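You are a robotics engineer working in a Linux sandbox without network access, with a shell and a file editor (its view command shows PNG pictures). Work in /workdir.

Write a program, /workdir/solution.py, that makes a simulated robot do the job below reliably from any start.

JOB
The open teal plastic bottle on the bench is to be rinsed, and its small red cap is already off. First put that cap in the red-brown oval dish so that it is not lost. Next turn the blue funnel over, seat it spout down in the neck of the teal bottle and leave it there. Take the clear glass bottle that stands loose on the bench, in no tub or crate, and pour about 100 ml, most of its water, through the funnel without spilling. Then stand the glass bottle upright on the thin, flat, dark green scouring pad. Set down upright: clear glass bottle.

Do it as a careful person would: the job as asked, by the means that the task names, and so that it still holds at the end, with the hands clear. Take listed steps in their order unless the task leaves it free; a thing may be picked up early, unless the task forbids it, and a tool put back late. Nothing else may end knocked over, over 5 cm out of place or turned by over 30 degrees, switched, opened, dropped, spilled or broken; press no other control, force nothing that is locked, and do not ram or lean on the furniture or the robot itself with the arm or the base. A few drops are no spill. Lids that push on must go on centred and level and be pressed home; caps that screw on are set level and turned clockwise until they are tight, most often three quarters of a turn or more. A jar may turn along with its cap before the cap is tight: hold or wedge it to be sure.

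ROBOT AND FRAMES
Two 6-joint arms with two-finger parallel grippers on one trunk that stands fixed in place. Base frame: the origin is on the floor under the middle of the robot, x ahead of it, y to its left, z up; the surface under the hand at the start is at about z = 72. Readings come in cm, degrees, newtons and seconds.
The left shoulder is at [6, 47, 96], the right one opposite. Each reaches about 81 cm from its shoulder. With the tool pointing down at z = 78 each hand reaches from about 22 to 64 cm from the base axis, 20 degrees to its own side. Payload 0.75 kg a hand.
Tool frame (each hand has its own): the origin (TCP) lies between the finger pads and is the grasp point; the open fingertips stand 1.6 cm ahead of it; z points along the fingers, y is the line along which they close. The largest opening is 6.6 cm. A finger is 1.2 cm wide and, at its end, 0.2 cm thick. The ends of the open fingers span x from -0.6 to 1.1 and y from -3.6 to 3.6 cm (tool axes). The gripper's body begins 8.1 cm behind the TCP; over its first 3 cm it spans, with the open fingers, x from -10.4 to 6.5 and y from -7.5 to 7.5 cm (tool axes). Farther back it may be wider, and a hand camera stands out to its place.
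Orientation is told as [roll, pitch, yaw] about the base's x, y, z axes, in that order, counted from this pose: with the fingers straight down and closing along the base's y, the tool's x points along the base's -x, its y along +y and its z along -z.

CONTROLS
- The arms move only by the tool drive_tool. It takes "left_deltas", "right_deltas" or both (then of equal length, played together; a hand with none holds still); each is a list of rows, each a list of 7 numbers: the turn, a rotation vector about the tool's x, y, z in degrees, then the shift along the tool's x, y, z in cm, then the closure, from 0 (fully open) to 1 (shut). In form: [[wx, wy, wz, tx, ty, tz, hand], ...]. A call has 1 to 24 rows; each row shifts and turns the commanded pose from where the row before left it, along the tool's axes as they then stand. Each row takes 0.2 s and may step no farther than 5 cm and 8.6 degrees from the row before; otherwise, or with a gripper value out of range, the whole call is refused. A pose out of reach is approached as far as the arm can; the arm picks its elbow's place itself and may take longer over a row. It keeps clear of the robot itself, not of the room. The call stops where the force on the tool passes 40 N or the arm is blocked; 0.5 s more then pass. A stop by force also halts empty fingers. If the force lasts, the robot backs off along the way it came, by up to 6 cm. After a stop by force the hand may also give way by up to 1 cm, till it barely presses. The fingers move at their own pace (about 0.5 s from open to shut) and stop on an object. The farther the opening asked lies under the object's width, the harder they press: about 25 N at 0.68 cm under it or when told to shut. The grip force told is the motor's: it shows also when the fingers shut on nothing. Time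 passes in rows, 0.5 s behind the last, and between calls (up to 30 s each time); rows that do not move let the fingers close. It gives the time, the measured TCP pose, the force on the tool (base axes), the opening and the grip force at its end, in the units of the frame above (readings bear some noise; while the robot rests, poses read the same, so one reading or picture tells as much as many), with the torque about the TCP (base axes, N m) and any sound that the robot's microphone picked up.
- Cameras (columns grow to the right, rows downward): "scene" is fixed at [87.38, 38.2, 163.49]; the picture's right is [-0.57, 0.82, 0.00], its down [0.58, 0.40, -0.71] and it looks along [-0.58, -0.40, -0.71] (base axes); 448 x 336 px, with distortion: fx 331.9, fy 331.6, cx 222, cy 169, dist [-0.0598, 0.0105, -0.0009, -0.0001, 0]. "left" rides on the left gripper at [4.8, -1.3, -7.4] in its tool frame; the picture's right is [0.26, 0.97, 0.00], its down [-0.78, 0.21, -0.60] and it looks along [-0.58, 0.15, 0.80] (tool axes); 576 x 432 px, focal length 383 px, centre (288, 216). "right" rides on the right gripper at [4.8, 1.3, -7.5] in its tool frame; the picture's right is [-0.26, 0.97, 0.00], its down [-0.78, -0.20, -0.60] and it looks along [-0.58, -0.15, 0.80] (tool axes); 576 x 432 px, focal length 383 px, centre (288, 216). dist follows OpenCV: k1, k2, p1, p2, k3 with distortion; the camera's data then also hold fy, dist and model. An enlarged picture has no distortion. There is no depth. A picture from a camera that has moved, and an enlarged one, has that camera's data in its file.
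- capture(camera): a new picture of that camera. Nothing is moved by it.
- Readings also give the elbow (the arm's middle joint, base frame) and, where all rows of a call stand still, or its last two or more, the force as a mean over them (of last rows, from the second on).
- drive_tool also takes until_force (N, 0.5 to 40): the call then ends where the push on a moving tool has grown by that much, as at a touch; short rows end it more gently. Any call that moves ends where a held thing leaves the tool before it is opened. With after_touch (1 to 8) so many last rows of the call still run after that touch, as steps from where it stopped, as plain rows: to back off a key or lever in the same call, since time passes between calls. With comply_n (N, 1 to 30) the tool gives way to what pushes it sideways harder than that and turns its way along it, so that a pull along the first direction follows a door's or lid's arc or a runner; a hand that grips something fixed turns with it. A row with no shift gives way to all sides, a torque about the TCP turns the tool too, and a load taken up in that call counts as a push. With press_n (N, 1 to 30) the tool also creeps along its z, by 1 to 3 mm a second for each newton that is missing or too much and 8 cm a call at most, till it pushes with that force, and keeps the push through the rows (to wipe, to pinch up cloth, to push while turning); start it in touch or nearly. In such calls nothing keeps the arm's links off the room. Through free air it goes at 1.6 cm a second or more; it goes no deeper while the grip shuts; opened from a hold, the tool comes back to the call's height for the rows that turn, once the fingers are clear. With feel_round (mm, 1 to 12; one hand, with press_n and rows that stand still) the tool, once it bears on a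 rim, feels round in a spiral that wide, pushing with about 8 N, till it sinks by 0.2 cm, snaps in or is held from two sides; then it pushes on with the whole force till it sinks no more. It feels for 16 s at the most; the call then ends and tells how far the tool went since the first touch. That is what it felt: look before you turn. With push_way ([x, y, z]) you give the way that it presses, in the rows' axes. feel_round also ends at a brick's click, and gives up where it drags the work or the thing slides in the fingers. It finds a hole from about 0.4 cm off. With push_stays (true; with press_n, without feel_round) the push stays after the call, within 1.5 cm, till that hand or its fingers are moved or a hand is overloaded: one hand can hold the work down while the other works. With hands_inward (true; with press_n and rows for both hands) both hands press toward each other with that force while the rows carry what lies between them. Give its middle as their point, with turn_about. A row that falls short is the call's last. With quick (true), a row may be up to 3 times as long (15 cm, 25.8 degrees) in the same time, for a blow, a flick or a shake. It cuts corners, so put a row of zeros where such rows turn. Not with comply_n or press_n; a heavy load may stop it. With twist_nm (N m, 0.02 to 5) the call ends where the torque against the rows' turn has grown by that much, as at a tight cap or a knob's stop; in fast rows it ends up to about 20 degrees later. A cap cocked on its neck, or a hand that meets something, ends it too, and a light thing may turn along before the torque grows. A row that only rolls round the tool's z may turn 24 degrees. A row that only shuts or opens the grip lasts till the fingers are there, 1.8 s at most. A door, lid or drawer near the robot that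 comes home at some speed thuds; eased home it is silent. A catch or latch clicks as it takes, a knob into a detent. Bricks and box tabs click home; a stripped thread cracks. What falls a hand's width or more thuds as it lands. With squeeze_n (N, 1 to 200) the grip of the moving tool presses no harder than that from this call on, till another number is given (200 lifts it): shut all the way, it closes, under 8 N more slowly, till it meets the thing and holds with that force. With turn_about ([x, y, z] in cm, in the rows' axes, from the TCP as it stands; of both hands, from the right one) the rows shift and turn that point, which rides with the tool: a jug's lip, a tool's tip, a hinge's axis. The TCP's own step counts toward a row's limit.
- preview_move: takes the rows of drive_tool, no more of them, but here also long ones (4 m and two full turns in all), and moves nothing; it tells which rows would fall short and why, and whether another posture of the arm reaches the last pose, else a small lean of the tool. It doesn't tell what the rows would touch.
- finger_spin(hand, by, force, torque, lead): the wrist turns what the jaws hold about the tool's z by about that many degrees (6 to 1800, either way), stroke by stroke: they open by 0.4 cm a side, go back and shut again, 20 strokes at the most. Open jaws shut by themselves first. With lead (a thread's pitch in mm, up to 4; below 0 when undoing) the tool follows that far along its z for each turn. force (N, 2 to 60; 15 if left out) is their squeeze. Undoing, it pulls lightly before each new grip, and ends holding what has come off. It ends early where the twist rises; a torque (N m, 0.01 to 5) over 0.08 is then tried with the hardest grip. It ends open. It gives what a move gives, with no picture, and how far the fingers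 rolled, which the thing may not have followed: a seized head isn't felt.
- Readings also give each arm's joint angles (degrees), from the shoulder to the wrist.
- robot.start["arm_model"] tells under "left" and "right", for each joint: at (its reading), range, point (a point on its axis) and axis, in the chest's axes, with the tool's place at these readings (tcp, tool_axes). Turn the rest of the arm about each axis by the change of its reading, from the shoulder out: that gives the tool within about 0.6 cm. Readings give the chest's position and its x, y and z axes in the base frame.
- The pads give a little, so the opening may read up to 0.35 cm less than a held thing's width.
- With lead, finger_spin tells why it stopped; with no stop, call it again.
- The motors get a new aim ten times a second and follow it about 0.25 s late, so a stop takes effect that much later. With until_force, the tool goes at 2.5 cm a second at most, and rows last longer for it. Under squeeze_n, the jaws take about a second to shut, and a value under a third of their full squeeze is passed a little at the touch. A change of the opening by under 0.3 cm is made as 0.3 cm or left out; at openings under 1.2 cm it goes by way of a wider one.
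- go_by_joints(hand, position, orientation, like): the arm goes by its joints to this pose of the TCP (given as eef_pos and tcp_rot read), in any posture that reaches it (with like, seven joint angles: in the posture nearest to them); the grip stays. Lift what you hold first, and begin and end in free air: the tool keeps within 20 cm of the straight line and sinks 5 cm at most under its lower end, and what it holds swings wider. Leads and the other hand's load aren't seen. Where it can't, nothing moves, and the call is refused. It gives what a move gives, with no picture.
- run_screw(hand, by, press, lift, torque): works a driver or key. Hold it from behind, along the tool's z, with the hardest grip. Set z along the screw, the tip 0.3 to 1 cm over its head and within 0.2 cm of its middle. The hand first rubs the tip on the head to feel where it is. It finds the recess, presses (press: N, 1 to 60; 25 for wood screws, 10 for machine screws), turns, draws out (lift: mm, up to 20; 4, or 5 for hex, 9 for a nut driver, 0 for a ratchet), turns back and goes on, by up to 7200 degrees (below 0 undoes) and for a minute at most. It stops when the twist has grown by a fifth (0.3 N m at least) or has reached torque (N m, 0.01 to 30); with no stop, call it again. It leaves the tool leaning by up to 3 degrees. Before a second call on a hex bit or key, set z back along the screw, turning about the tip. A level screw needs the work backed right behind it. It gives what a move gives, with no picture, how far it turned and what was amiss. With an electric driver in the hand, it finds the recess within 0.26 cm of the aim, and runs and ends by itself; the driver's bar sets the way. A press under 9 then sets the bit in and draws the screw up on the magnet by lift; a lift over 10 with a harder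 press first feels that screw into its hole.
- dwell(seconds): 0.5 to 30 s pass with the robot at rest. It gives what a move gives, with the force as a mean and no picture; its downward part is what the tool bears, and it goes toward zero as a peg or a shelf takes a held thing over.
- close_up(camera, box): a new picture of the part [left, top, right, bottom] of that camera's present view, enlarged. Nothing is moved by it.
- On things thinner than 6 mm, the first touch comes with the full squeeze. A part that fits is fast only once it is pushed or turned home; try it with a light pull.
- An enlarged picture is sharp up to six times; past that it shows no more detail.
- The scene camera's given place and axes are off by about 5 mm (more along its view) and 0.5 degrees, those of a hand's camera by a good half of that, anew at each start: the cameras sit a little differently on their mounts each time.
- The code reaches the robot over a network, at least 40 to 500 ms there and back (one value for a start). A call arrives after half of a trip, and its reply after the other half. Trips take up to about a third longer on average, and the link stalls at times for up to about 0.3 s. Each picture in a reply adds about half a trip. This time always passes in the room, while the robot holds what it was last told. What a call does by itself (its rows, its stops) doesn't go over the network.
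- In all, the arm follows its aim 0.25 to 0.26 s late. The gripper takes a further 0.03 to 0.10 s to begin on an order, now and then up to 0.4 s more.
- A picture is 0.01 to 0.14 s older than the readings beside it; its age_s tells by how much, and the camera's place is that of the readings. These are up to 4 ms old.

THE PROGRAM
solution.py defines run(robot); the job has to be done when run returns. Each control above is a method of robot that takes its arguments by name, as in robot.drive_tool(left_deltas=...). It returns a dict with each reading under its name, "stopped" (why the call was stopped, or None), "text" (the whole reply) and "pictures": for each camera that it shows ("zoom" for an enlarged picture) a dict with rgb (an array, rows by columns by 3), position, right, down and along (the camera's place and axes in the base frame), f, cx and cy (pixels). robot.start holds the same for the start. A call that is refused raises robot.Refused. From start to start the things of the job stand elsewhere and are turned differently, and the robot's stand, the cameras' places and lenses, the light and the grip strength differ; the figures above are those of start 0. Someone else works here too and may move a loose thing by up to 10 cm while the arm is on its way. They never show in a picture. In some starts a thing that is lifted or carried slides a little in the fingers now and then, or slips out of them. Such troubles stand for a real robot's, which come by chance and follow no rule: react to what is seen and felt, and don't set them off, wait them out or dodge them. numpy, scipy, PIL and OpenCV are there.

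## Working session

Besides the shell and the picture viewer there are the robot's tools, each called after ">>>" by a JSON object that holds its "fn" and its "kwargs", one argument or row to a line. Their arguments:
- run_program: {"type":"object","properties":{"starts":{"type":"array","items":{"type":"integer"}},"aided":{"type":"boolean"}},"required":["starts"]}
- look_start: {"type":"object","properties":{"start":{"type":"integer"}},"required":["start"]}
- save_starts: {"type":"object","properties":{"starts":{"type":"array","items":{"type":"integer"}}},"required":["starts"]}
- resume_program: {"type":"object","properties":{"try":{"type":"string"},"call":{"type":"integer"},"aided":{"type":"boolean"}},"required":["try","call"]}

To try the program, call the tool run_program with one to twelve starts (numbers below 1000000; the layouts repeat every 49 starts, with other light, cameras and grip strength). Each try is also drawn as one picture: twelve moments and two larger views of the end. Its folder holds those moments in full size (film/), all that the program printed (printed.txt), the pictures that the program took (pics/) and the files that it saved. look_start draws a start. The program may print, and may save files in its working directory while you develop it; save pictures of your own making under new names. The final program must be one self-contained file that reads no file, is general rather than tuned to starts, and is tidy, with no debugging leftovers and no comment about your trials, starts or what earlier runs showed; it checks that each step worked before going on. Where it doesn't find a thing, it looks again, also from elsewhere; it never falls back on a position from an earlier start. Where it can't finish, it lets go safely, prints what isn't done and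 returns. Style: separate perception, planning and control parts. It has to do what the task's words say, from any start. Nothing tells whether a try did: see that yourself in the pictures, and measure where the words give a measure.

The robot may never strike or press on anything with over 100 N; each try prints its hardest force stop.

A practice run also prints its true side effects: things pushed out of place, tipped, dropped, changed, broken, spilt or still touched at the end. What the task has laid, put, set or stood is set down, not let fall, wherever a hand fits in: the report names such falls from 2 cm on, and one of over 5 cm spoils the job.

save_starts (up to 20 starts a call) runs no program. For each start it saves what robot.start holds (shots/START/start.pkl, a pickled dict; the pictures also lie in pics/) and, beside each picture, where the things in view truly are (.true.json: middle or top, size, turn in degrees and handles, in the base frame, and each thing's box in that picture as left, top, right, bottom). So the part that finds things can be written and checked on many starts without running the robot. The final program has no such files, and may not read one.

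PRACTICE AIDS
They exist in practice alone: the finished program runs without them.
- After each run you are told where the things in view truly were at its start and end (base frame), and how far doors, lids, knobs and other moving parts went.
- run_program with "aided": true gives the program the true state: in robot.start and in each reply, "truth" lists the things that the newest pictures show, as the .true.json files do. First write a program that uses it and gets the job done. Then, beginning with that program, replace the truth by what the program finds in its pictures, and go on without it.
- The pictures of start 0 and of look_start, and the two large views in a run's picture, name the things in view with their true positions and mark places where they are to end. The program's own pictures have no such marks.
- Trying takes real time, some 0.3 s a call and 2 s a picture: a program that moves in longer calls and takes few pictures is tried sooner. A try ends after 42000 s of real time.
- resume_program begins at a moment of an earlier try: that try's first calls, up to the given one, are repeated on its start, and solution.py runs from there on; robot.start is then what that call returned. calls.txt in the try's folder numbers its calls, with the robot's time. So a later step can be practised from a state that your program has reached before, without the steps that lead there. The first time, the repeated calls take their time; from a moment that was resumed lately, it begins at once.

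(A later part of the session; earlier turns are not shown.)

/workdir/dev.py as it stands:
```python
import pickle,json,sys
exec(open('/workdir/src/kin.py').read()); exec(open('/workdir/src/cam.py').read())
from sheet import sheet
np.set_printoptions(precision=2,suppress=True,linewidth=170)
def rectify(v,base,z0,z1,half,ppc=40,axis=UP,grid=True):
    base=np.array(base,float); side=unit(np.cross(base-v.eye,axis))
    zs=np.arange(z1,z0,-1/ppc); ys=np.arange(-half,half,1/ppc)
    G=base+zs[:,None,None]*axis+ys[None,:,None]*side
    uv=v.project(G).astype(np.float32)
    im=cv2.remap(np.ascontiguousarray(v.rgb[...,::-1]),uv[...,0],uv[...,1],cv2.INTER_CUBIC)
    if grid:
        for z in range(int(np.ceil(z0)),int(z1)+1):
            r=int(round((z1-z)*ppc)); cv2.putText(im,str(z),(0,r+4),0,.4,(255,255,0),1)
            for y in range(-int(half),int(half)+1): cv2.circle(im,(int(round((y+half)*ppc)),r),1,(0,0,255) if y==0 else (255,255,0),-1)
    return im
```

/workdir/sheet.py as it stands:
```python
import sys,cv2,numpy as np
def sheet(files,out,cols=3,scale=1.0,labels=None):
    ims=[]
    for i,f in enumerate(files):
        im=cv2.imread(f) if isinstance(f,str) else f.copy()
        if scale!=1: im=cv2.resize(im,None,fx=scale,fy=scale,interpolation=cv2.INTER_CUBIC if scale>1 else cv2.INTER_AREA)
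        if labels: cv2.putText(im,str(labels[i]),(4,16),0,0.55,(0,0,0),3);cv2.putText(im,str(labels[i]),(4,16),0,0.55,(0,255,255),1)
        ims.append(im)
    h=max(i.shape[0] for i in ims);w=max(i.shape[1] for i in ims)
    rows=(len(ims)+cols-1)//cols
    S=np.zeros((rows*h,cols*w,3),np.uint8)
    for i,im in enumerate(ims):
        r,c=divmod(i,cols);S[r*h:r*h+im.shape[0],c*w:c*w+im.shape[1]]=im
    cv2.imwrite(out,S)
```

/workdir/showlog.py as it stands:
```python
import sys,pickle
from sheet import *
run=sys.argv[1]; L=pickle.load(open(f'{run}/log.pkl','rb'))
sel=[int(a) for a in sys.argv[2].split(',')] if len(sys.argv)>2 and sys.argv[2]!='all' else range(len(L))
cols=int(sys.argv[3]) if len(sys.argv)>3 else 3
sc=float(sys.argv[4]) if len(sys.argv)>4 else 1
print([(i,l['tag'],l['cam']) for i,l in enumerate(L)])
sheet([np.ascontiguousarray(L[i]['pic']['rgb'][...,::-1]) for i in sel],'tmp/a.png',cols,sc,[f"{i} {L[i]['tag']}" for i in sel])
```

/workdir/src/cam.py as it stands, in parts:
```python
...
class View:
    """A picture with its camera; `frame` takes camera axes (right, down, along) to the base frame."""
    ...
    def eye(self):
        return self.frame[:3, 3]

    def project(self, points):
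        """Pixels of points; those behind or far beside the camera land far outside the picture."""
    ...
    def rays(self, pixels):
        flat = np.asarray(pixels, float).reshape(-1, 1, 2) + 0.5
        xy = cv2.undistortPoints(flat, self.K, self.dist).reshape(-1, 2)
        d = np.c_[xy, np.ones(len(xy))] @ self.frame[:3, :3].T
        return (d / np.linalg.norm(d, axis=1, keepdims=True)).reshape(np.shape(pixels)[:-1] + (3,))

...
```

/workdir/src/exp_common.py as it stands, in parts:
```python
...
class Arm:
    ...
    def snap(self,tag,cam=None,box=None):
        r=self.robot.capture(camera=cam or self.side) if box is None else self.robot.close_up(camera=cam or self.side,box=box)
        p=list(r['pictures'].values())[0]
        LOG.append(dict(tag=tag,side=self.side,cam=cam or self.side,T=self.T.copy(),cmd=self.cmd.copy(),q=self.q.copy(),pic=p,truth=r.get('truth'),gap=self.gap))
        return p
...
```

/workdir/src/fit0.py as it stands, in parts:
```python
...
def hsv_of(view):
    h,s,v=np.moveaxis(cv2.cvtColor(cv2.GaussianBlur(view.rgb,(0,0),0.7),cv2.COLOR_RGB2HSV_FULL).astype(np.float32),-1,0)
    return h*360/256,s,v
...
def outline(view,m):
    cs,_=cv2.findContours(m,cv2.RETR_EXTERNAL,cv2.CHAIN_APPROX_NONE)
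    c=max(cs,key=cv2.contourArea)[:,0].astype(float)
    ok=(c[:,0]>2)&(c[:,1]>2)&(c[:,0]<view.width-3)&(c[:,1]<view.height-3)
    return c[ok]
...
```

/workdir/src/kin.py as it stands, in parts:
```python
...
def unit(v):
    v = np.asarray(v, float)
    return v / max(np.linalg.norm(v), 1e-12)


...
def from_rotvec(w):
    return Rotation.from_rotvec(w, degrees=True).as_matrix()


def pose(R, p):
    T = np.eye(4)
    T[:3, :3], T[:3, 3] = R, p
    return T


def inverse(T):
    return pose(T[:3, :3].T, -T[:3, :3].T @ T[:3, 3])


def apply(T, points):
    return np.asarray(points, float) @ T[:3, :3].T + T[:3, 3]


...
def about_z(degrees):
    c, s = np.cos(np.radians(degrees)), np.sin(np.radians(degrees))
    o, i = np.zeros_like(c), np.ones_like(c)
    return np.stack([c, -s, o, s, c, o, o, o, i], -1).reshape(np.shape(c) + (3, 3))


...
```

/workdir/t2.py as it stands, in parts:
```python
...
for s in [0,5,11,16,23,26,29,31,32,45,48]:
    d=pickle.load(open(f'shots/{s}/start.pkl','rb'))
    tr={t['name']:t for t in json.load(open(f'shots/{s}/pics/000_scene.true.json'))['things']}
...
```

```bash
cd /workdir; grep -e '^fit' -e STOP runs/009_start16/printed.txt | cut -c1-200; grep -A8 'fit' runs/009_start16/printed.txt | grep ' right t' | sed -n '7,12p' | cut -c1-200; python3 showlog.py runs/009_start16 0,1,4,9,11,15,19,21,23,25,12,20,24,26 5 0.65 >/dev/null
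```

```text
fit [ 51.54 -34.89  71.54] [0.03 0.05 1.  ] 0.92 0.43 in tool [-2.87 -3.08  9.74] [-0.95  0.04 -0.3 ]
fit [ 51.61 -34.63  71.64] [0.03 0.04 1.  ] 0.96 0.48 in tool [-2.91  0.16  6.62] [-0.95  0.03 -0.31]
fit [ 51.56 -34.51  71.8 ] [0.03 0.04 1.  ] 0.65 0.73 in tool [-1.74  0.18  3.67] [-0.95  0.03 -0.3 ]
fit [ 52.42 -33.6   72.02] [0.01 0.03 1.  ] 0.49 1.76 in tool [0.07 0.44 0.15] [-0.95  0.02 -0.32]
fit [ 51.63 -34.56  72.  ] [0.03 0.03 1.  ] 0.84 0.46 in tool [ 0.43 -0.27 -0.88] [-0.95  0.01 -0.3 ]
fit [ 52.24 -34.14  72.88] [0.03 0.02 1.  ] 0.51 1.25 in tool [ 0.17 -0.13 -0.07] [-0.94  0.01 -0.34]
fit [ 53.68 -33.26  79.59] [-0.32 -0.22  0.92] 0.21 10.25 in tool [-0.1  -0.38 -2.37] [-0.72 -0.04 -0.69]
fit [ 52.16 -34.35  87.35] [0.05 0.02 1.  ] 0.5 1.55 in tool [ 0.14 -0.12 -0.06] [-0.94  0.01 -0.33]
fit [ 52.   -34.4   87.56] [0.04 0.02 1.  ] 0.49 1.94 in tool [ 0.18 -0.06 -0.08] [-0.94  0.01 -0.34]
 right t 17.2 pos [ 52.58 -33.6   80.6 ] err [-0.36  0.45  0.26] [0.5 0.6 0.4] q [  8.5  37.  128.4 -22.6 -56.5   5.6] F [-10.2  -1.    7. ] gap 5.28 23.9 []
 right t 18.4 pos [ 52.59 -33.59  80.6 ] err [-0.35  0.46  0.26] [0.5 0.6 0.4] q [  8.5  37.  128.4 -22.6 -56.5   5.6] F [-8.7 -1.2  5.9] gap 5.28 23.6 []
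 right t 20.2 pos [ 52.54 -33.81  81.51] err [-0.4   0.24 -1.83] [0.2 2.5 0.3] q [  8.1  34.  128.9 -24.1 -52.6   7.8] F [ 11.    2.4 -22.5] gap 5.28 24.7 []
 right t 22.5 pos [ 52.73 -33.76  86.47] err [-0.21  0.29 -1.87] [0.2 2.3 0.2] q [  8.2  24.4 130.1 -27.2 -45.   12.5] F [ 12.4   2.3 -18.7] gap 5.28 23.7 []
 right t 26.3 pos [ 52.61 -34.02  95.94] err [-0.33  0.03 -2.4 ] [0.  3.4 0.2] q [  7.7   7.2 128.3 -43.6 -28.7  32.2] F [ -1.5  -0.4 -17. ] gap 5.28 23.9 []
 right t 30.2 pos [ 53.   -33.96  97.77] err [ 0.06  0.09 -0.57] [ 0.5  1.8 -0.1] q [ 16.5   6.6 131.3   4.5 -33.1 -49.7] F [ 7.1  0.8 -0.3] gap 5.28 23.5 []
```

View /workdir/tmp/a.png

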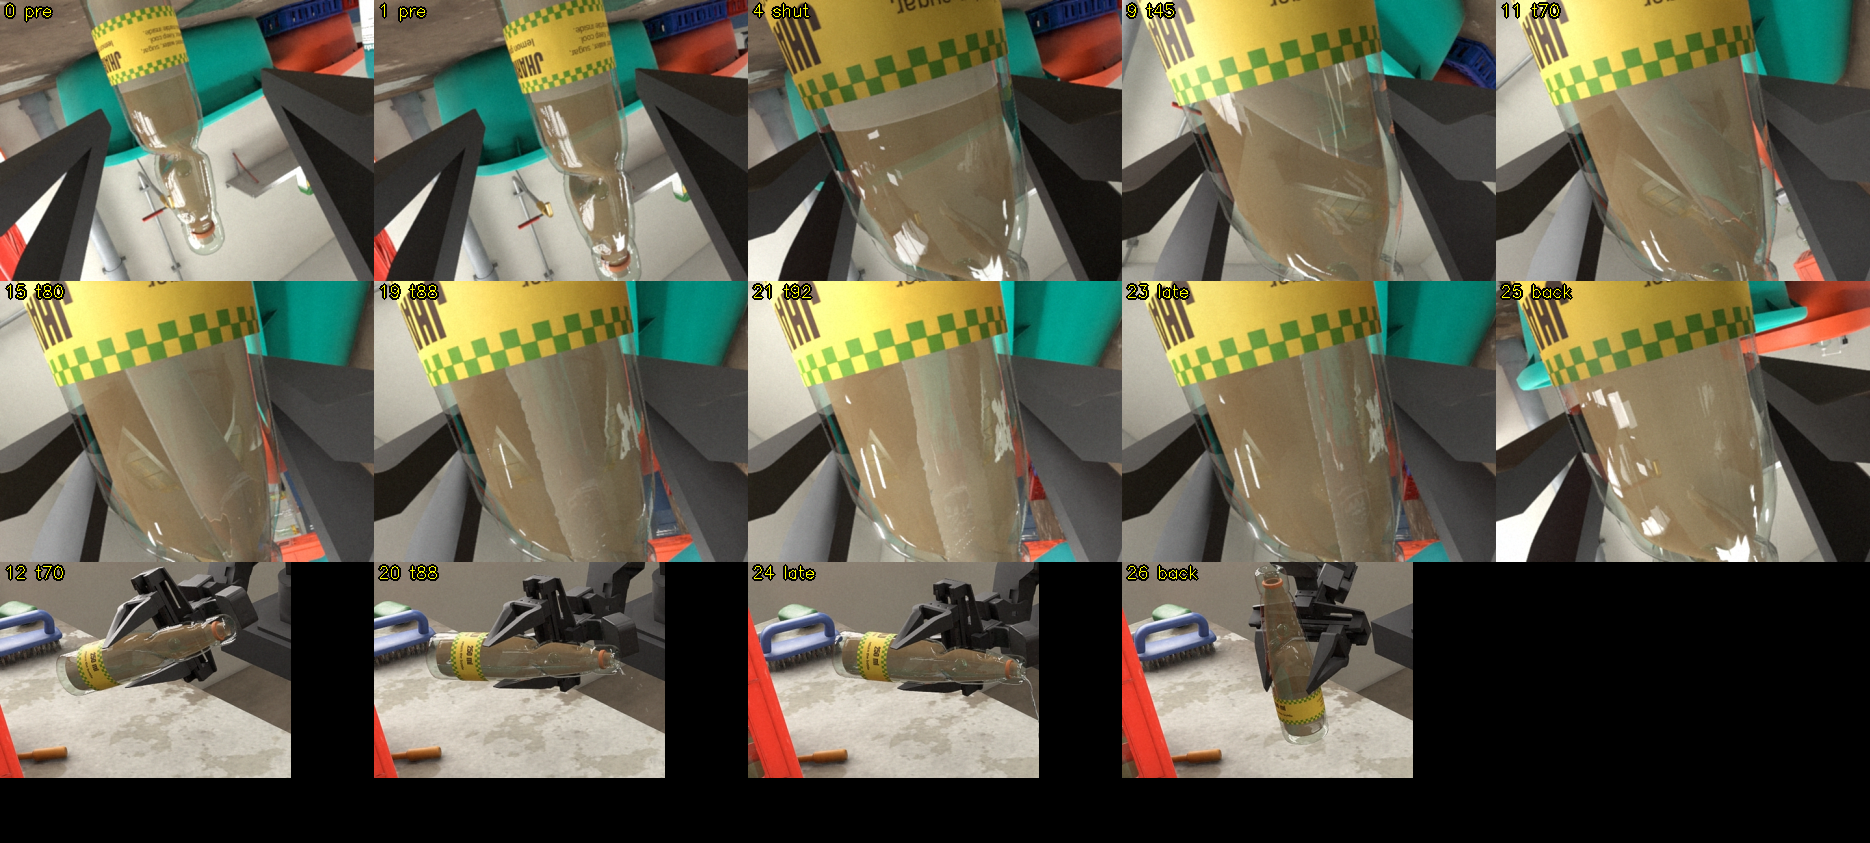

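```bash
cd /workdir
python3 - <<'E'
from dev import *
L=pickle.load(open('runs/009_start16/log.pkl','rb'))
ims=[]
for i in (1,4,9,11,15,19,21,23):
    rgb=cv2.GaussianBlur(L[i]['pic']['rgb'],(0,0),1.2).astype(float)+1
    c=np.log(rgb[...,0]/rgb[...,2])
    ims.append(cv2.applyColorMap(np.clip((c-0.1)/0.5*255,0,255).astype(np.uint8),cv2.COLORMAP_TURBO))
sheet(ims,'tmp/a.png',4,0.75)
E
```

```text
(no output)
```

View /workdir/tmp/a.png

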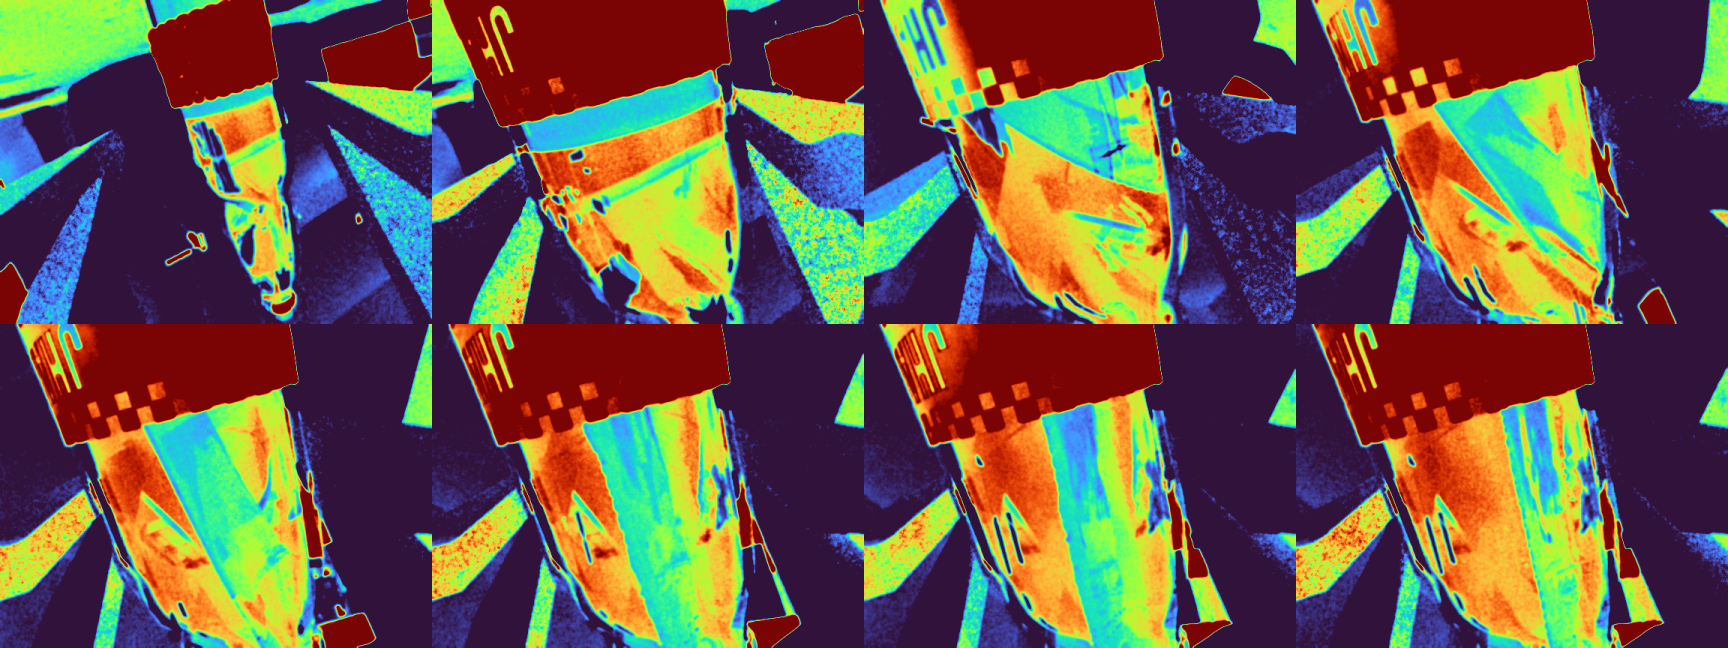

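```bash
cd /workdir
cat >> src/fit0.py <<'E'
def ring(h,a,b=None,n=40):
    t=np.linspace(0,2*np.pi,n,endpoint=False)
    return np.c_[a*np.cos(t),(a if b is None else b)*np.sin(t),np.full(n,float(h))]
def lathe(*rows): return np.vstack([ring(*r) for r in rows])
def hull_dist(parts,T,eye,rays):
    best=np.full(len(rays),np.inf)
    for part in parts:
        a=apply(T,part)-eye; a/=np.linalg.norm(a,axis=1,keepdims=True)
        c=unit(a.mean(0)); u=unit(np.cross(c,[0.3,0.5,0.81])); w=np.cross(c,u)
        flat=np.c_[a@u,a@w]/np.maximum(a@c,0.02)[:,None]
        e=a[cv2.convexHull((flat*1000).astype(np.float32),returnPoints=False)[:,0]]
        n=np.cross(e,np.roll(e,-1,0)); n/=np.linalg.norm(n,axis=1,keepdims=True)+1e-15; n*=-np.sign(n@c)[:,None]
        best=np.minimum(best,(rays@n.T).max(1))
    return best
def blue_mask(view):
    h,s,v=hsv_of(view)
    m=((h>205)&(h<255)&(s>55)&(v>25)).astype(np.uint8)
    return cv2.morphologyEx(m,cv2.MORPH_CLOSE,np.ones((3,3),np.uint8))
E
python3 - <<'E'
from dev import *
exec(open('src/fit0.py').read())
L=pickle.load(open('runs/006_start0/log.pkl','rb'))
def load(p):
    d=json.load(open(p+'.json')); d['rgb']=cv2.imread(p+'.png')[...,::-1]; return View(d)
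V=[View(L[14]['pic']),View(L[15]['pic']),View(L[16]['pic']),load('runs/005_start0/pics/005_zoom'),load('runs/005_start0/pics/001_zoom'),View(L[7]['pic'])]
base=np.array([52.4,21.7,72]); C=[]
for v in V:
    m=blue_mask(v); n,lab,st,cen=cv2.connectedComponentsWithStats(m); 
    k=1+np.argmin(np.linalg.norm(cen[1:]-v.project(base+[0,0,8]),axis=1)+1000*(st[1:,4]<300))
    C.append(outline(v,(lab==k).astype(np.uint8)))
Rs=[v.rays(c) for v,c in zip(V,C)]
def parts(p): return [lathe((0,5.75),(p[0],p[5])),lathe((p[0],p[5]),(p[1],p[2])),lathe((p[1],p[2]),(12.5,p[3]))]
def f(x,split=False):
    P=parts(x[:6]); o=[]
    for i,v in enumerate(V):
        y=x[6+5*i:11+5*i]; T=pose(from_rotvec([y[3],y[4],0]),base+y[:3]+[0,0,8])@pose(np.eye(3),[0,0,-8])
        o.append(hull_dist(P,T,v.eye,Rs[i])*v.f+x[4])
    if split: return o
    return np.concatenate(o+[x[6:]/np.tile([1,1,1,2,2],len(V))])
x=np.r_[0.6,7.8,0.8,0.52,0.3,5.7,np.zeros(5*len(V))]
for sc in (10,3,1): x=least_squares(f,x,loss='cauchy',f_scale=sc,diff_step=None,x_scale='jac').x
print(x[:6].round(3)); print(x[6:].reshape(-1,5))
ims=[]
for v,c,e in zip(V,C,f(x,True)):
    im=np.ascontiguousarray(v.rgb[...,::-1]); print(np.median(np.abs(e)),np.mean(np.abs(e)<1.5))
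    for p,a in zip(c.astype(int),e): cv2.circle(im,tuple(p),1,(0,255,0) if abs(a)<1.5 else (0,0,255),-1)
    ims.append(im)
sheet(ims,'tmp/a.png',3,0.7)
E
```

```text
[0.69 6.54 0.99 0.63 2.87 5.8 ]
[[ 2.45 -0.63  0.1   1.06  1.68]
 [ 1.77 -0.49  0.02 -0.01 -2.64]
 [ 0.81 -0.48  1.74 -0.33  0.39]
 [-0.82  0.56 -0.82  1.32  0.95]
 [ 0.55 -0.58  1.21 -0.42  0.08]
 [-0.67 -0.3  -0.29  3.35  4.22]]
0.9208113892079357 0.68
2.0526014262226333 0.40499306518723993
0.36488485066881005 0.8073555166374781
0.4803216500972258 0.7849372384937239
0.3483968820326322 0.8417366946778712
0.7929269670155015 0.5632530120481928
```

View /workdir/tmp/a.png

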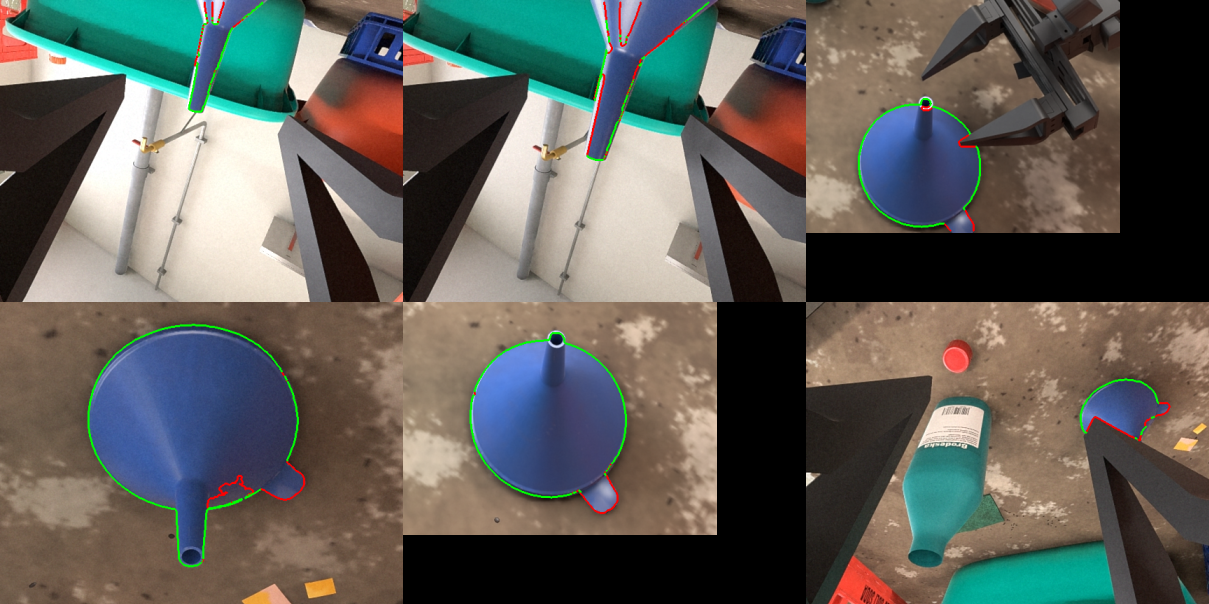

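```bash
cd /workdir; cat >> src/fit0.py <<'E'
def edge_points(view,m,most=400,reach=3.0):
    cs,_=cv2.findContours(m,cv2.RETR_EXTERNAL,cv2.CHAIN_APPROX_NONE)
    c=np.vstack([a[:,0] for a in cs])
    c=c[(c[:,0]>3)&(c[:,1]>3)&(c[:,0]<view.width-4)&(c[:,1]<view.height-4)]
    c=c[::1+len(c)//most]
    soft=cv2.GaussianBlur(m.astype(np.float32),(0,0),2.0)
    gy,gx=np.gradient(soft); n=-np.c_[gx[c[:,1],c[:,0]],gy[c[:,1],c[:,0]]]; n/=np.linalg.norm(n,axis=1,keepdims=True)+1e-9
    t=np.arange(-reach-0.5,reach+1.51,0.25)
    P=(c[:,None]+t[None,:,None]*n[:,None]).astype(np.float32)
    im=cv2.GaussianBlur(view.rgb.astype(np.float32),(0,0),0.8)
    prof=cv2.remap(im,P[...,0],P[...,1],cv2.INTER_CUBIC,borderMode=cv2.BORDER_REPLICATE)
    g=np.linalg.norm(prof[:,4:]-prof[:,:-4],axis=-1)
    return c+t[2:-2][g.argmax(1)][:,None]*n
def blue_mask(view):
    h,s,v=hsv_of(view)
    m=((h>205)&(h<260)&(s>35)&(v>25)).astype(np.uint8)
    return cv2.morphologyEx(m,cv2.MORPH_CLOSE,np.ones((3,3),np.uint8))
E
python3 - <<'E'
from dev import *
exec(open('src/fit0.py').read())
L=pickle.load(open('runs/006_start0/log.pkl','rb'))
def load(p):
    d=json.load(open(p+'.json')); d['rgb']=cv2.imread(p+'.png')[...,::-1]; return View(d)
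V=[View(L[14]['pic']),View(L[15]['pic']),View(L[12]['pic']),View(L[16]['pic']),load('runs/005_start0/pics/005_zoom'),load('runs/005_start0/pics/001_zoom')]
base=np.array([52.4,21.7,72]); C=[]
for v in V:
    m=blue_mask(v); n,lab,st,cen=cv2.connectedComponentsWithStats(m); 
    k=1+np.argmin(np.linalg.norm(cen[1:]-v.project(base+[0,0,8]),axis=1)+1000*(st[1:,4]<300))
    C.append(edge_points(v,(lab==k).astype(np.uint8)))
Rs=[v.rays(c) for v,c in zip(V,C)]
def parts(p): return [lathe((0,5.75),(p[0],5.75)),lathe((p[0],p[4]),(p[1],p[2])),lathe((p[1],p[2]),(12.5,p[3]))]
def f(x,split=False):
    P=parts(x[:6]); o=[]
    for i,v in enumerate(V):
        y=x[6+5*i:11+5*i]; T=pose(from_rotvec([y[3],y[4],0]),base+y[:3]+[0,0,8])@pose(np.eye(3),[0,0,-8])
        o.append(hull_dist(P,T,v.eye,Rs[i])*v.f)
    if split: return o
    return np.concatenate(o+[x[6:]/np.tile([1,1,1,2,2],len(V))])
def g(x):
    e=f(x); n=5*len(V); r=e[:-n]
    return np.r_[np.sign(r)*np.sqrt(sc**2*np.log1p((r/sc)**2))*0.3,e[-n:],(x[6:9]-x[11:14])/0.1,(x[6:9]-x[16:19])/0.15,(x[9:11]-x[14:16])/0.4,(x[9:11]-x[19:21])/0.4,x[5]]
x=np.r_[0.6,7.5,0.8,0.52,5.6,0,np.zeros(5*len(V))]
for sc in (10,3,1): x=least_squares(g,x,diff_step=None).x
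print(x[:6].round(3)); print(x[6:].reshape(-1,5))
ims=[]
for v,c,e in zip(V,C,f(x,True)):
    im=np.ascontiguousarray(v.rgb[...,::-1]); print(np.median(np.abs(e)),np.mean(np.abs(e)<1.5))
    for p,a in zip(c.round().astype(int),e): cv2.circle(im,tuple(p),1,(0,255,0) if abs(a)<1 else (0,0,255),-1)
    ims.append(im)
sheet(ims,'tmp/a.png',3,0.7)
E
```

```text
[0.22 7.4  0.84 0.58 5.8  0.  ]
[[ 0.99 -0.06 -0.48  0.36  0.46]
 [ 0.97 -0.16 -0.39  0.52  0.46]
 [ 0.94 -0.07 -0.45  0.22  0.48]
 [-0.26 -0.94 -0.67 -0.84  0.69]
 [-0.84  0.57 -0.91  1.8  -0.59]
 [-0.22 -0.89 -0.54 -0.96  0.55]]
0.5321484608598135 0.7101449275362319
0.6719027922947366 0.673352435530086
0.19289897680770735 1.0
0.3460903940954953 0.8205128205128205
0.44371884334018435 0.7671641791044777
0.34715029833922273 0.7899159663865546
```

View /workdir/tmp/a.png

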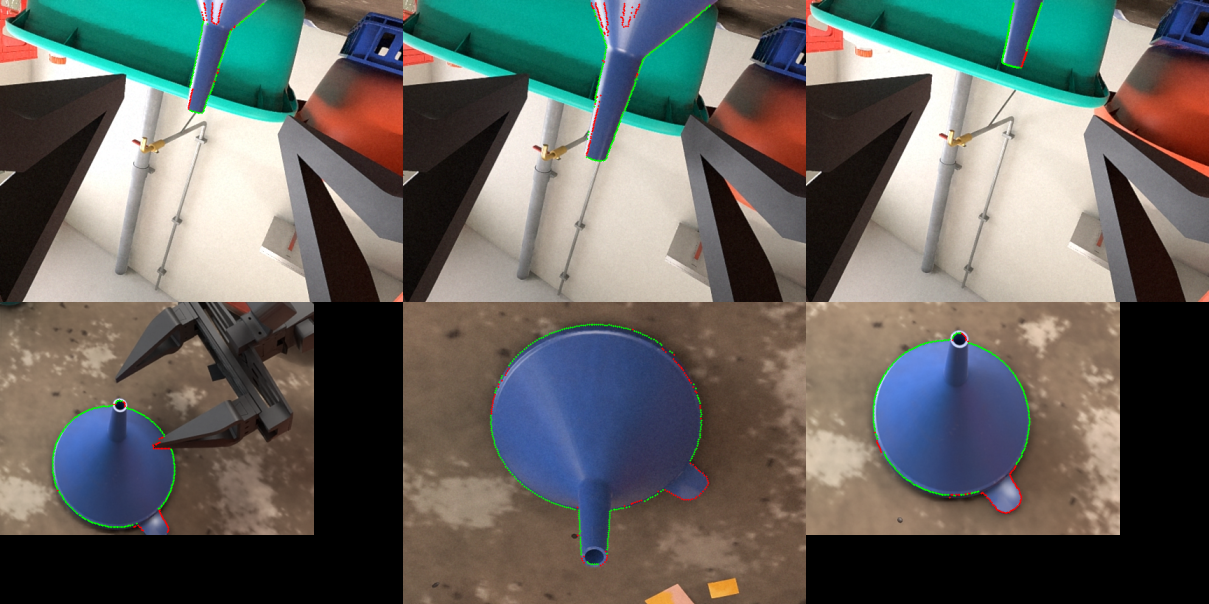

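```bash
cd /workdir
cat >> src/fit0.py <<'E'
def teal_mask(view):
    h,s,v=hsv_of(view)
    m=((h>173)&(h<200)&(s>50)&(v>12)).astype(np.uint8)
    return cv2.morphologyEx(cv2.morphologyEx(m,cv2.MORPH_OPEN,np.ones((3,3),np.uint8)),cv2.MORPH_CLOSE,np.ones((5,5),np.uint8))
def oval(h,a,b,e=2.0,n=40):
    t=np.linspace(0,2*np.pi,n,endpoint=False); c,s=np.cos(t),np.sin(t)
    return np.c_[a*np.sign(c)*np.abs(c)**(2/e),b*np.sign(s)*np.abs(s)**(2/e),np.full(n,float(h))]
E
python3 - <<'E'
from dev import *
exec(open('src/fit0.py').read())
L=pickle.load(open('runs/006_start0/log.pkl','rb'))
v=View(L[14]['pic']); v.frame=inverse(L[14]['T'])@v.frame; print(v.frame)
for p in ((412,165),(398,195),(447,431),(575,280)):
    d=v.rays(np.array(p,float)); print(p,v.eye+d*(3.3-v.eye[1])/d[1])
for p in ((179,107),(178,138),(35,431),(0,121)):
    d=v.rays(np.array(p,float)); print(p,v.eye+d*(-3.3-v.eye[1])/d[1])
def load(p):
    d=json.load(open(p+'.json')); d['rgb']=cv2.imread(p+'.png')[...,::-1]; return View(d)
M=pickle.load(open('runs/007_start16/log.pkl','rb'))
V=[load('runs/005_start0/pics/002_zoom'),View(L[7]['pic']),View(M[1]['pic']),View(M[5]['pic']),View(M[7]['pic']),View(M[8]['pic'])]
B=[pose(about_z(60.),[40.2,-.2,72])]*2+[pose(about_z(-157.),[51.7,3,72])]*4
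C=[]
for v,b in zip(V,B):
    m=teal_mask(v); n,lab,st,cen=cv2.connectedComponentsWithStats(m); 
    k=1+np.argmin(np.linalg.norm(cen[1:]-v.project(b[:3,3]+[0,0,20]),axis=1)+1000*(st[1:,4]<2000))
    C.append(edge_points(v,(lab==k).astype(np.uint8)))
Rs=[v.rays(c) for v,c in zip(V,C)]
def parts(p): 
    mid=oval(p[2],p[3],p[4],(p[0]+2)/2)
    return [np.vstack([oval(0,4.1,3.2,p[0]),oval(0.8,4.4,3.5,p[0]),oval(p[1],4.4,3.5,p[0]),mid,oval(p[5],p[7],p[7])]),lathe((p[5],p[6]),(26.3,p[6]))]
NP=8
def f(x,split=False):
    P=parts(x[:NP]); o=[]
    for i,v in enumerate(V):
        y=x[NP+5*i:NP+5+5*i]; T=pose(from_rotvec([y[3],y[4],0])@B[i][:3,:3],B[i][:3,3]+y[:3]+[0,0,20])@pose(np.eye(3),[0,0,-20])
        o.append(hull_dist(P,T,v.eye,Rs[i])*v.f)
    if split: return o
    return np.concatenate(o+[x[NP:]/np.tile([1,1,1,2,2],len(V))])
def g(x):
    e=f(x); n=5*len(V); r=e[:-n]
    return np.r_[np.sign(r)*np.sqrt(sc**2*np.log1p((r/sc)**2))*0.3,e[-n:],(x[-5:]-x[-10:-5])*30,(x[:NP]-x0[:NP])/0.7]
x=x0=np.r_[2.3,16.5,19,4.1,3.3,24.3,1.7,1.7,np.zeros(5*len(V))]
for sc in (30,10,3,1): x=least_squares(g,x,max_nfev=25).x
print(x[:NP].round(3)); print(x[NP:].reshape(-1,5))
ims=[]
for v,c,e in zip(V,C,f(x,True)):
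    im=np.ascontiguousarray(v.rgb[...,::-1]); print(np.median(np.abs(e)),np.mean(np.abs(e)<1.5))
    for p,a in zip(c.round().astype(int),e): cv2.circle(im,tuple(p),1,(0,255,0) if abs(a)<1 else (0,0,255),-1)
    ims.append(im)
sheet(ims,'tmp/a.png',3,0.7)
E
```

```text
[[ 0.26 -0.77 -0.58  4.87]
 [ 0.97  0.21  0.15 -1.12]
 [ 0.   -0.6   0.8  -7.41]
 [ 0.    0.    0.    1.  ]]
(412, 165) [0.92 3.3  1.43]
(398, 195) [0.   3.3  1.35]
(447, 431) [-1.12  3.3  -4.35]
(575, 280) [ 2.36  3.3  -4.01]
(179, 107) [-0.39 -3.3   4.41]
(178, 138) [-1.68 -3.3   4.78]
(35, 431) [-2.12 -3.3  -4.66]
(0, 121) [ 2.84 -3.3  -4.09]
[ 2.42 16.87 19.66  3.08  3.16 24.9   1.47 -0.71]
[[ 0.16 -0.35 -1.17 -2.21  1.8 ]
 [ 0.53  0.63 -1.79 -1.2  -0.52]
 [ 0.44  0.58 -0.94  0.17 -0.26]
 [-1.37 -1.28 -1.09 -0.82 -0.28]
 [ 0.52  0.5  -1.57 -2.2  -4.16]
 [ 0.51  0.49 -1.56 -2.2  -4.16]]
4.55327907914144 0.30213903743315507
1.0196791920732167 0.6051502145922747
3.3659480034793083 0.36140350877192984
2.977626073021708 0.33509234828496043
2.0547809592805835 0.45864661654135336
1.6284254273523997 0.4780058651026393
```

View /workdir/tmp/a.png

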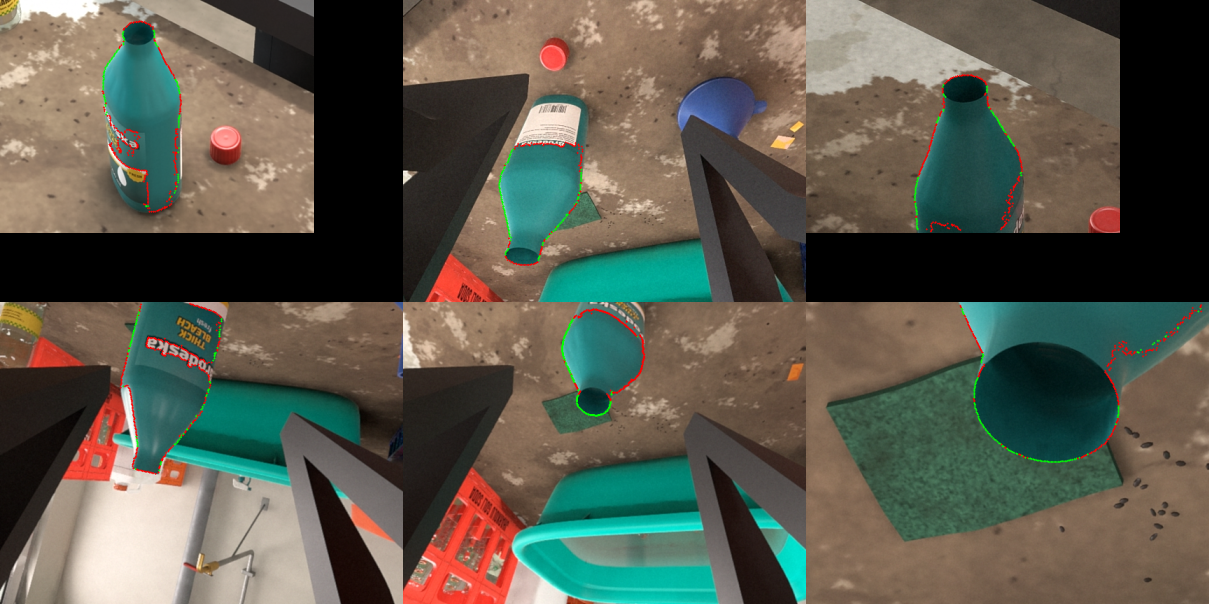

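```bash
cd /workdir; python3 - <<'E'
from dev import *
ims=[]
res=0.4
xs=np.arange(120,0,-res); ys=np.arange(95,-95,-res)
G=np.stack(np.meshgrid(xs,ys,indexing='ij'),-1); G=np.concatenate([G,np.full(G.shape[:2]+(1,),72.)],-1)
for s in (13,1,33,5):
    v=View(pickle.load(open(f'shots/{s}/start.pkl','rb'))['pictures']['scene'])
    uv=v.project(G).astype(np.float32)
    o=cv2.remap(np.ascontiguousarray(v.rgb[...,::-1]),uv[...,0],uv[...,1],cv2.INTER_CUBIC)
    for x in range(0,121,10):
        cv2.putText(o,str(x),(0,int((120-x)/res)),0,.35,(255,255,0),1)
        for y in range(-90,91,10):
            cv2.circle(o,(int((95-y)/res),int((120-x)/res)),1,(255,255,255),-1)
            if x==0 and y%20==0: cv2.putText(o,str(y),(int((95-y)/res)-8,297),0,.35,(255,255,0),1)
    ims.append(o)
sheet(ims,'tmp/a.png',2,1.6,[13,1,33,5])
E
```

```text
(no output)
```

View /workdir/tmp/a.png

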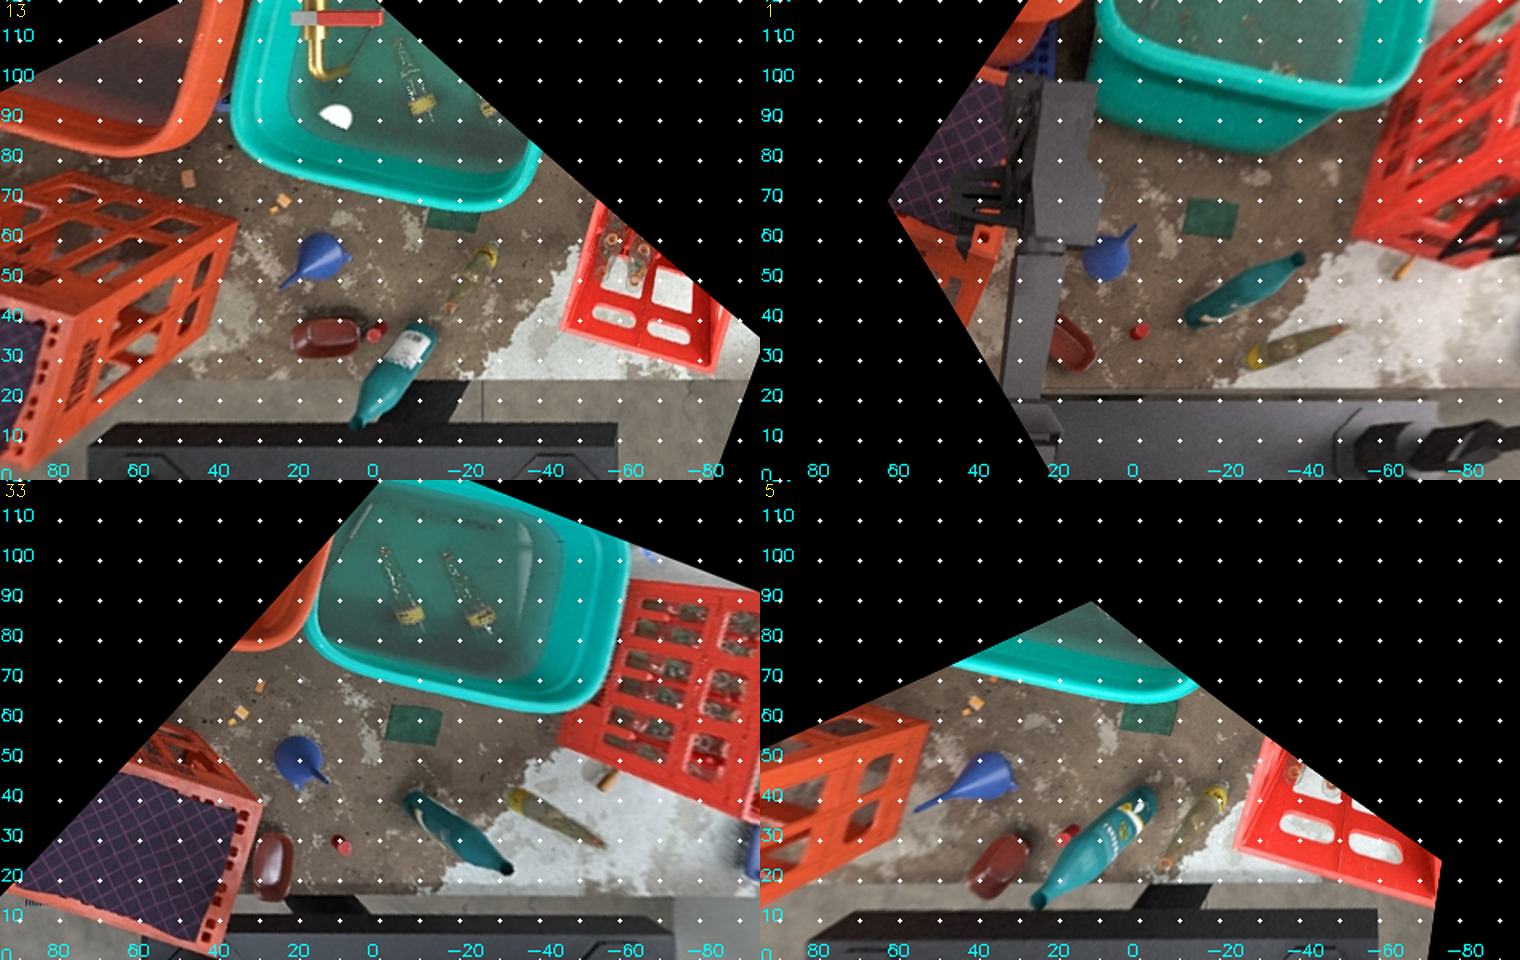

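```bash
cd /workdir
python3 - <<'E'
from dev import *
exec(open('src/fit0.py').read().replace("h>173","h>166"))
L=pickle.load(open('runs/006_start0/log.pkl','rb'))
def load(p):
    d=json.load(open(p+'.json')); d['rgb']=cv2.imread(p+'.png')[...,::-1]; return View(d)
M=pickle.load(open('runs/007_start16/log.pkl','rb'))
V=[load('runs/005_start0/pics/002_zoom'),View(L[7]['pic']),View(M[1]['pic']),View(M[5]['pic']),View(M[7]['pic']),View(M[8]['pic'])]
B=[pose(about_z(60.),[40.2,-.2,72])]*2+[pose(about_z(-157.),[51.7,3,72])]*4
C=[]
for i,(v,b) in enumerate(zip(V,B)):
    m=teal_mask(v)
    if i==3: h,s,_=hsv_of(v); m&=(h>174)
    n,lab,st,cen=cv2.connectedComponentsWithStats(m); 
    k=1+np.argmin(np.linalg.norm(cen[1:]-v.project(b[:3,3]+[0,0,20]),axis=1)+1000*(st[1:,4]<2000))
    C.append(edge_points(v,(lab==k).astype(np.uint8)))
Rs=[v.rays(c) for v,c in zip(V,C)]
def parts(p): 
    mid=oval(p[2],p[3],p[4],(p[0]+2)/2)
    return [np.vstack([oval(0,4.1,3.2,p[0]),oval(0.8,4.4,3.5,p[0]),oval(p[1],4.4,3.5,p[0]),mid,oval(p[5],p[6],p[6])]),lathe((p[5],p[6]),(26.3,p[6]))]
NP=7
def f(x,split=False):
    P=parts(x[:NP]); o=[]
    for i,v in enumerate(V):
        y=x[NP+5*i:NP+5+5*i]; T=pose(from_rotvec([y[3],y[4],0])@B[i][:3,:3],B[i][:3,3]+y[:3]+[0,0,20])@pose(np.eye(3),[0,0,-20])
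        o.append(hull_dist(P,T,v.eye,Rs[i])*v.f)
    if split: return o
    return np.concatenate(o+[x[NP:]/np.r_[[.5]*5,1,1,1,2,2,[.5]*5,[2,2,2,3,3]*3]])
def g(x):
    e=f(x); n=5*len(V); r=e[:-n]; s=np.where(r<0,min(sc,2),sc)
    return np.r_[np.sign(r)*np.sqrt(s**2*np.log1p((r/s)**2))*0.3,e[-n:],(x[-5:]-x[-10:-5])*30,(x[:NP]-x0[:NP])/w]
x=x0=np.r_[2.3,17.0,19.5,3.9,3.15,24.5,1.62,np.zeros(5*len(V))]
for sc,w in ((50,.01),(20,.01),(8,.05),(3,.3),(1,.5)): x=least_squares(g,x,max_nfev=25).x
print(x[:NP].round(3)); print(x[NP:].reshape(-1,5))
ims=[]
for v,c,e in zip(V,C,f(x,True)):
    im=np.ascontiguousarray(v.rgb[...,::-1]); print(np.median(np.abs(e)),np.mean(np.abs(e)<1.5))
    for p,a in zip(c.round().astype(int),e): cv2.circle(im,tuple(p),1,(0,255,0) if abs(a)<1 else (0,0,255) if a>0 else (255,0,255),-1)
    ims.append(im)
sheet(ims,'tmp/a.png',3,0.7)
E
```

```text
[ 2.53 17.88 19.67  3.65  3.24 24.6   1.47]
[[ 0.34 -0.16 -1.66 -1.05  0.96]
 [ 0.34  0.87 -2.91 -1.07 -1.12]
 [ 0.8   0.96 -1.63  0.07  0.38]
 [-1.38 -1.46 -2.09  0.02 -0.78]
 [ 0.33  0.8  -1.62  0.93 -1.79]
 [ 0.32  0.77 -1.61  0.93 -1.79]]
1.8846051400576607 0.44080604534005036
0.8814674978114143 0.6271186440677966
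0.6433108532574674 0.7083333333333334
2.8803138556820738 0.38345864661654133
0.9759581270037818 0.6482412060301508
0.4811044634952617 0.8
```

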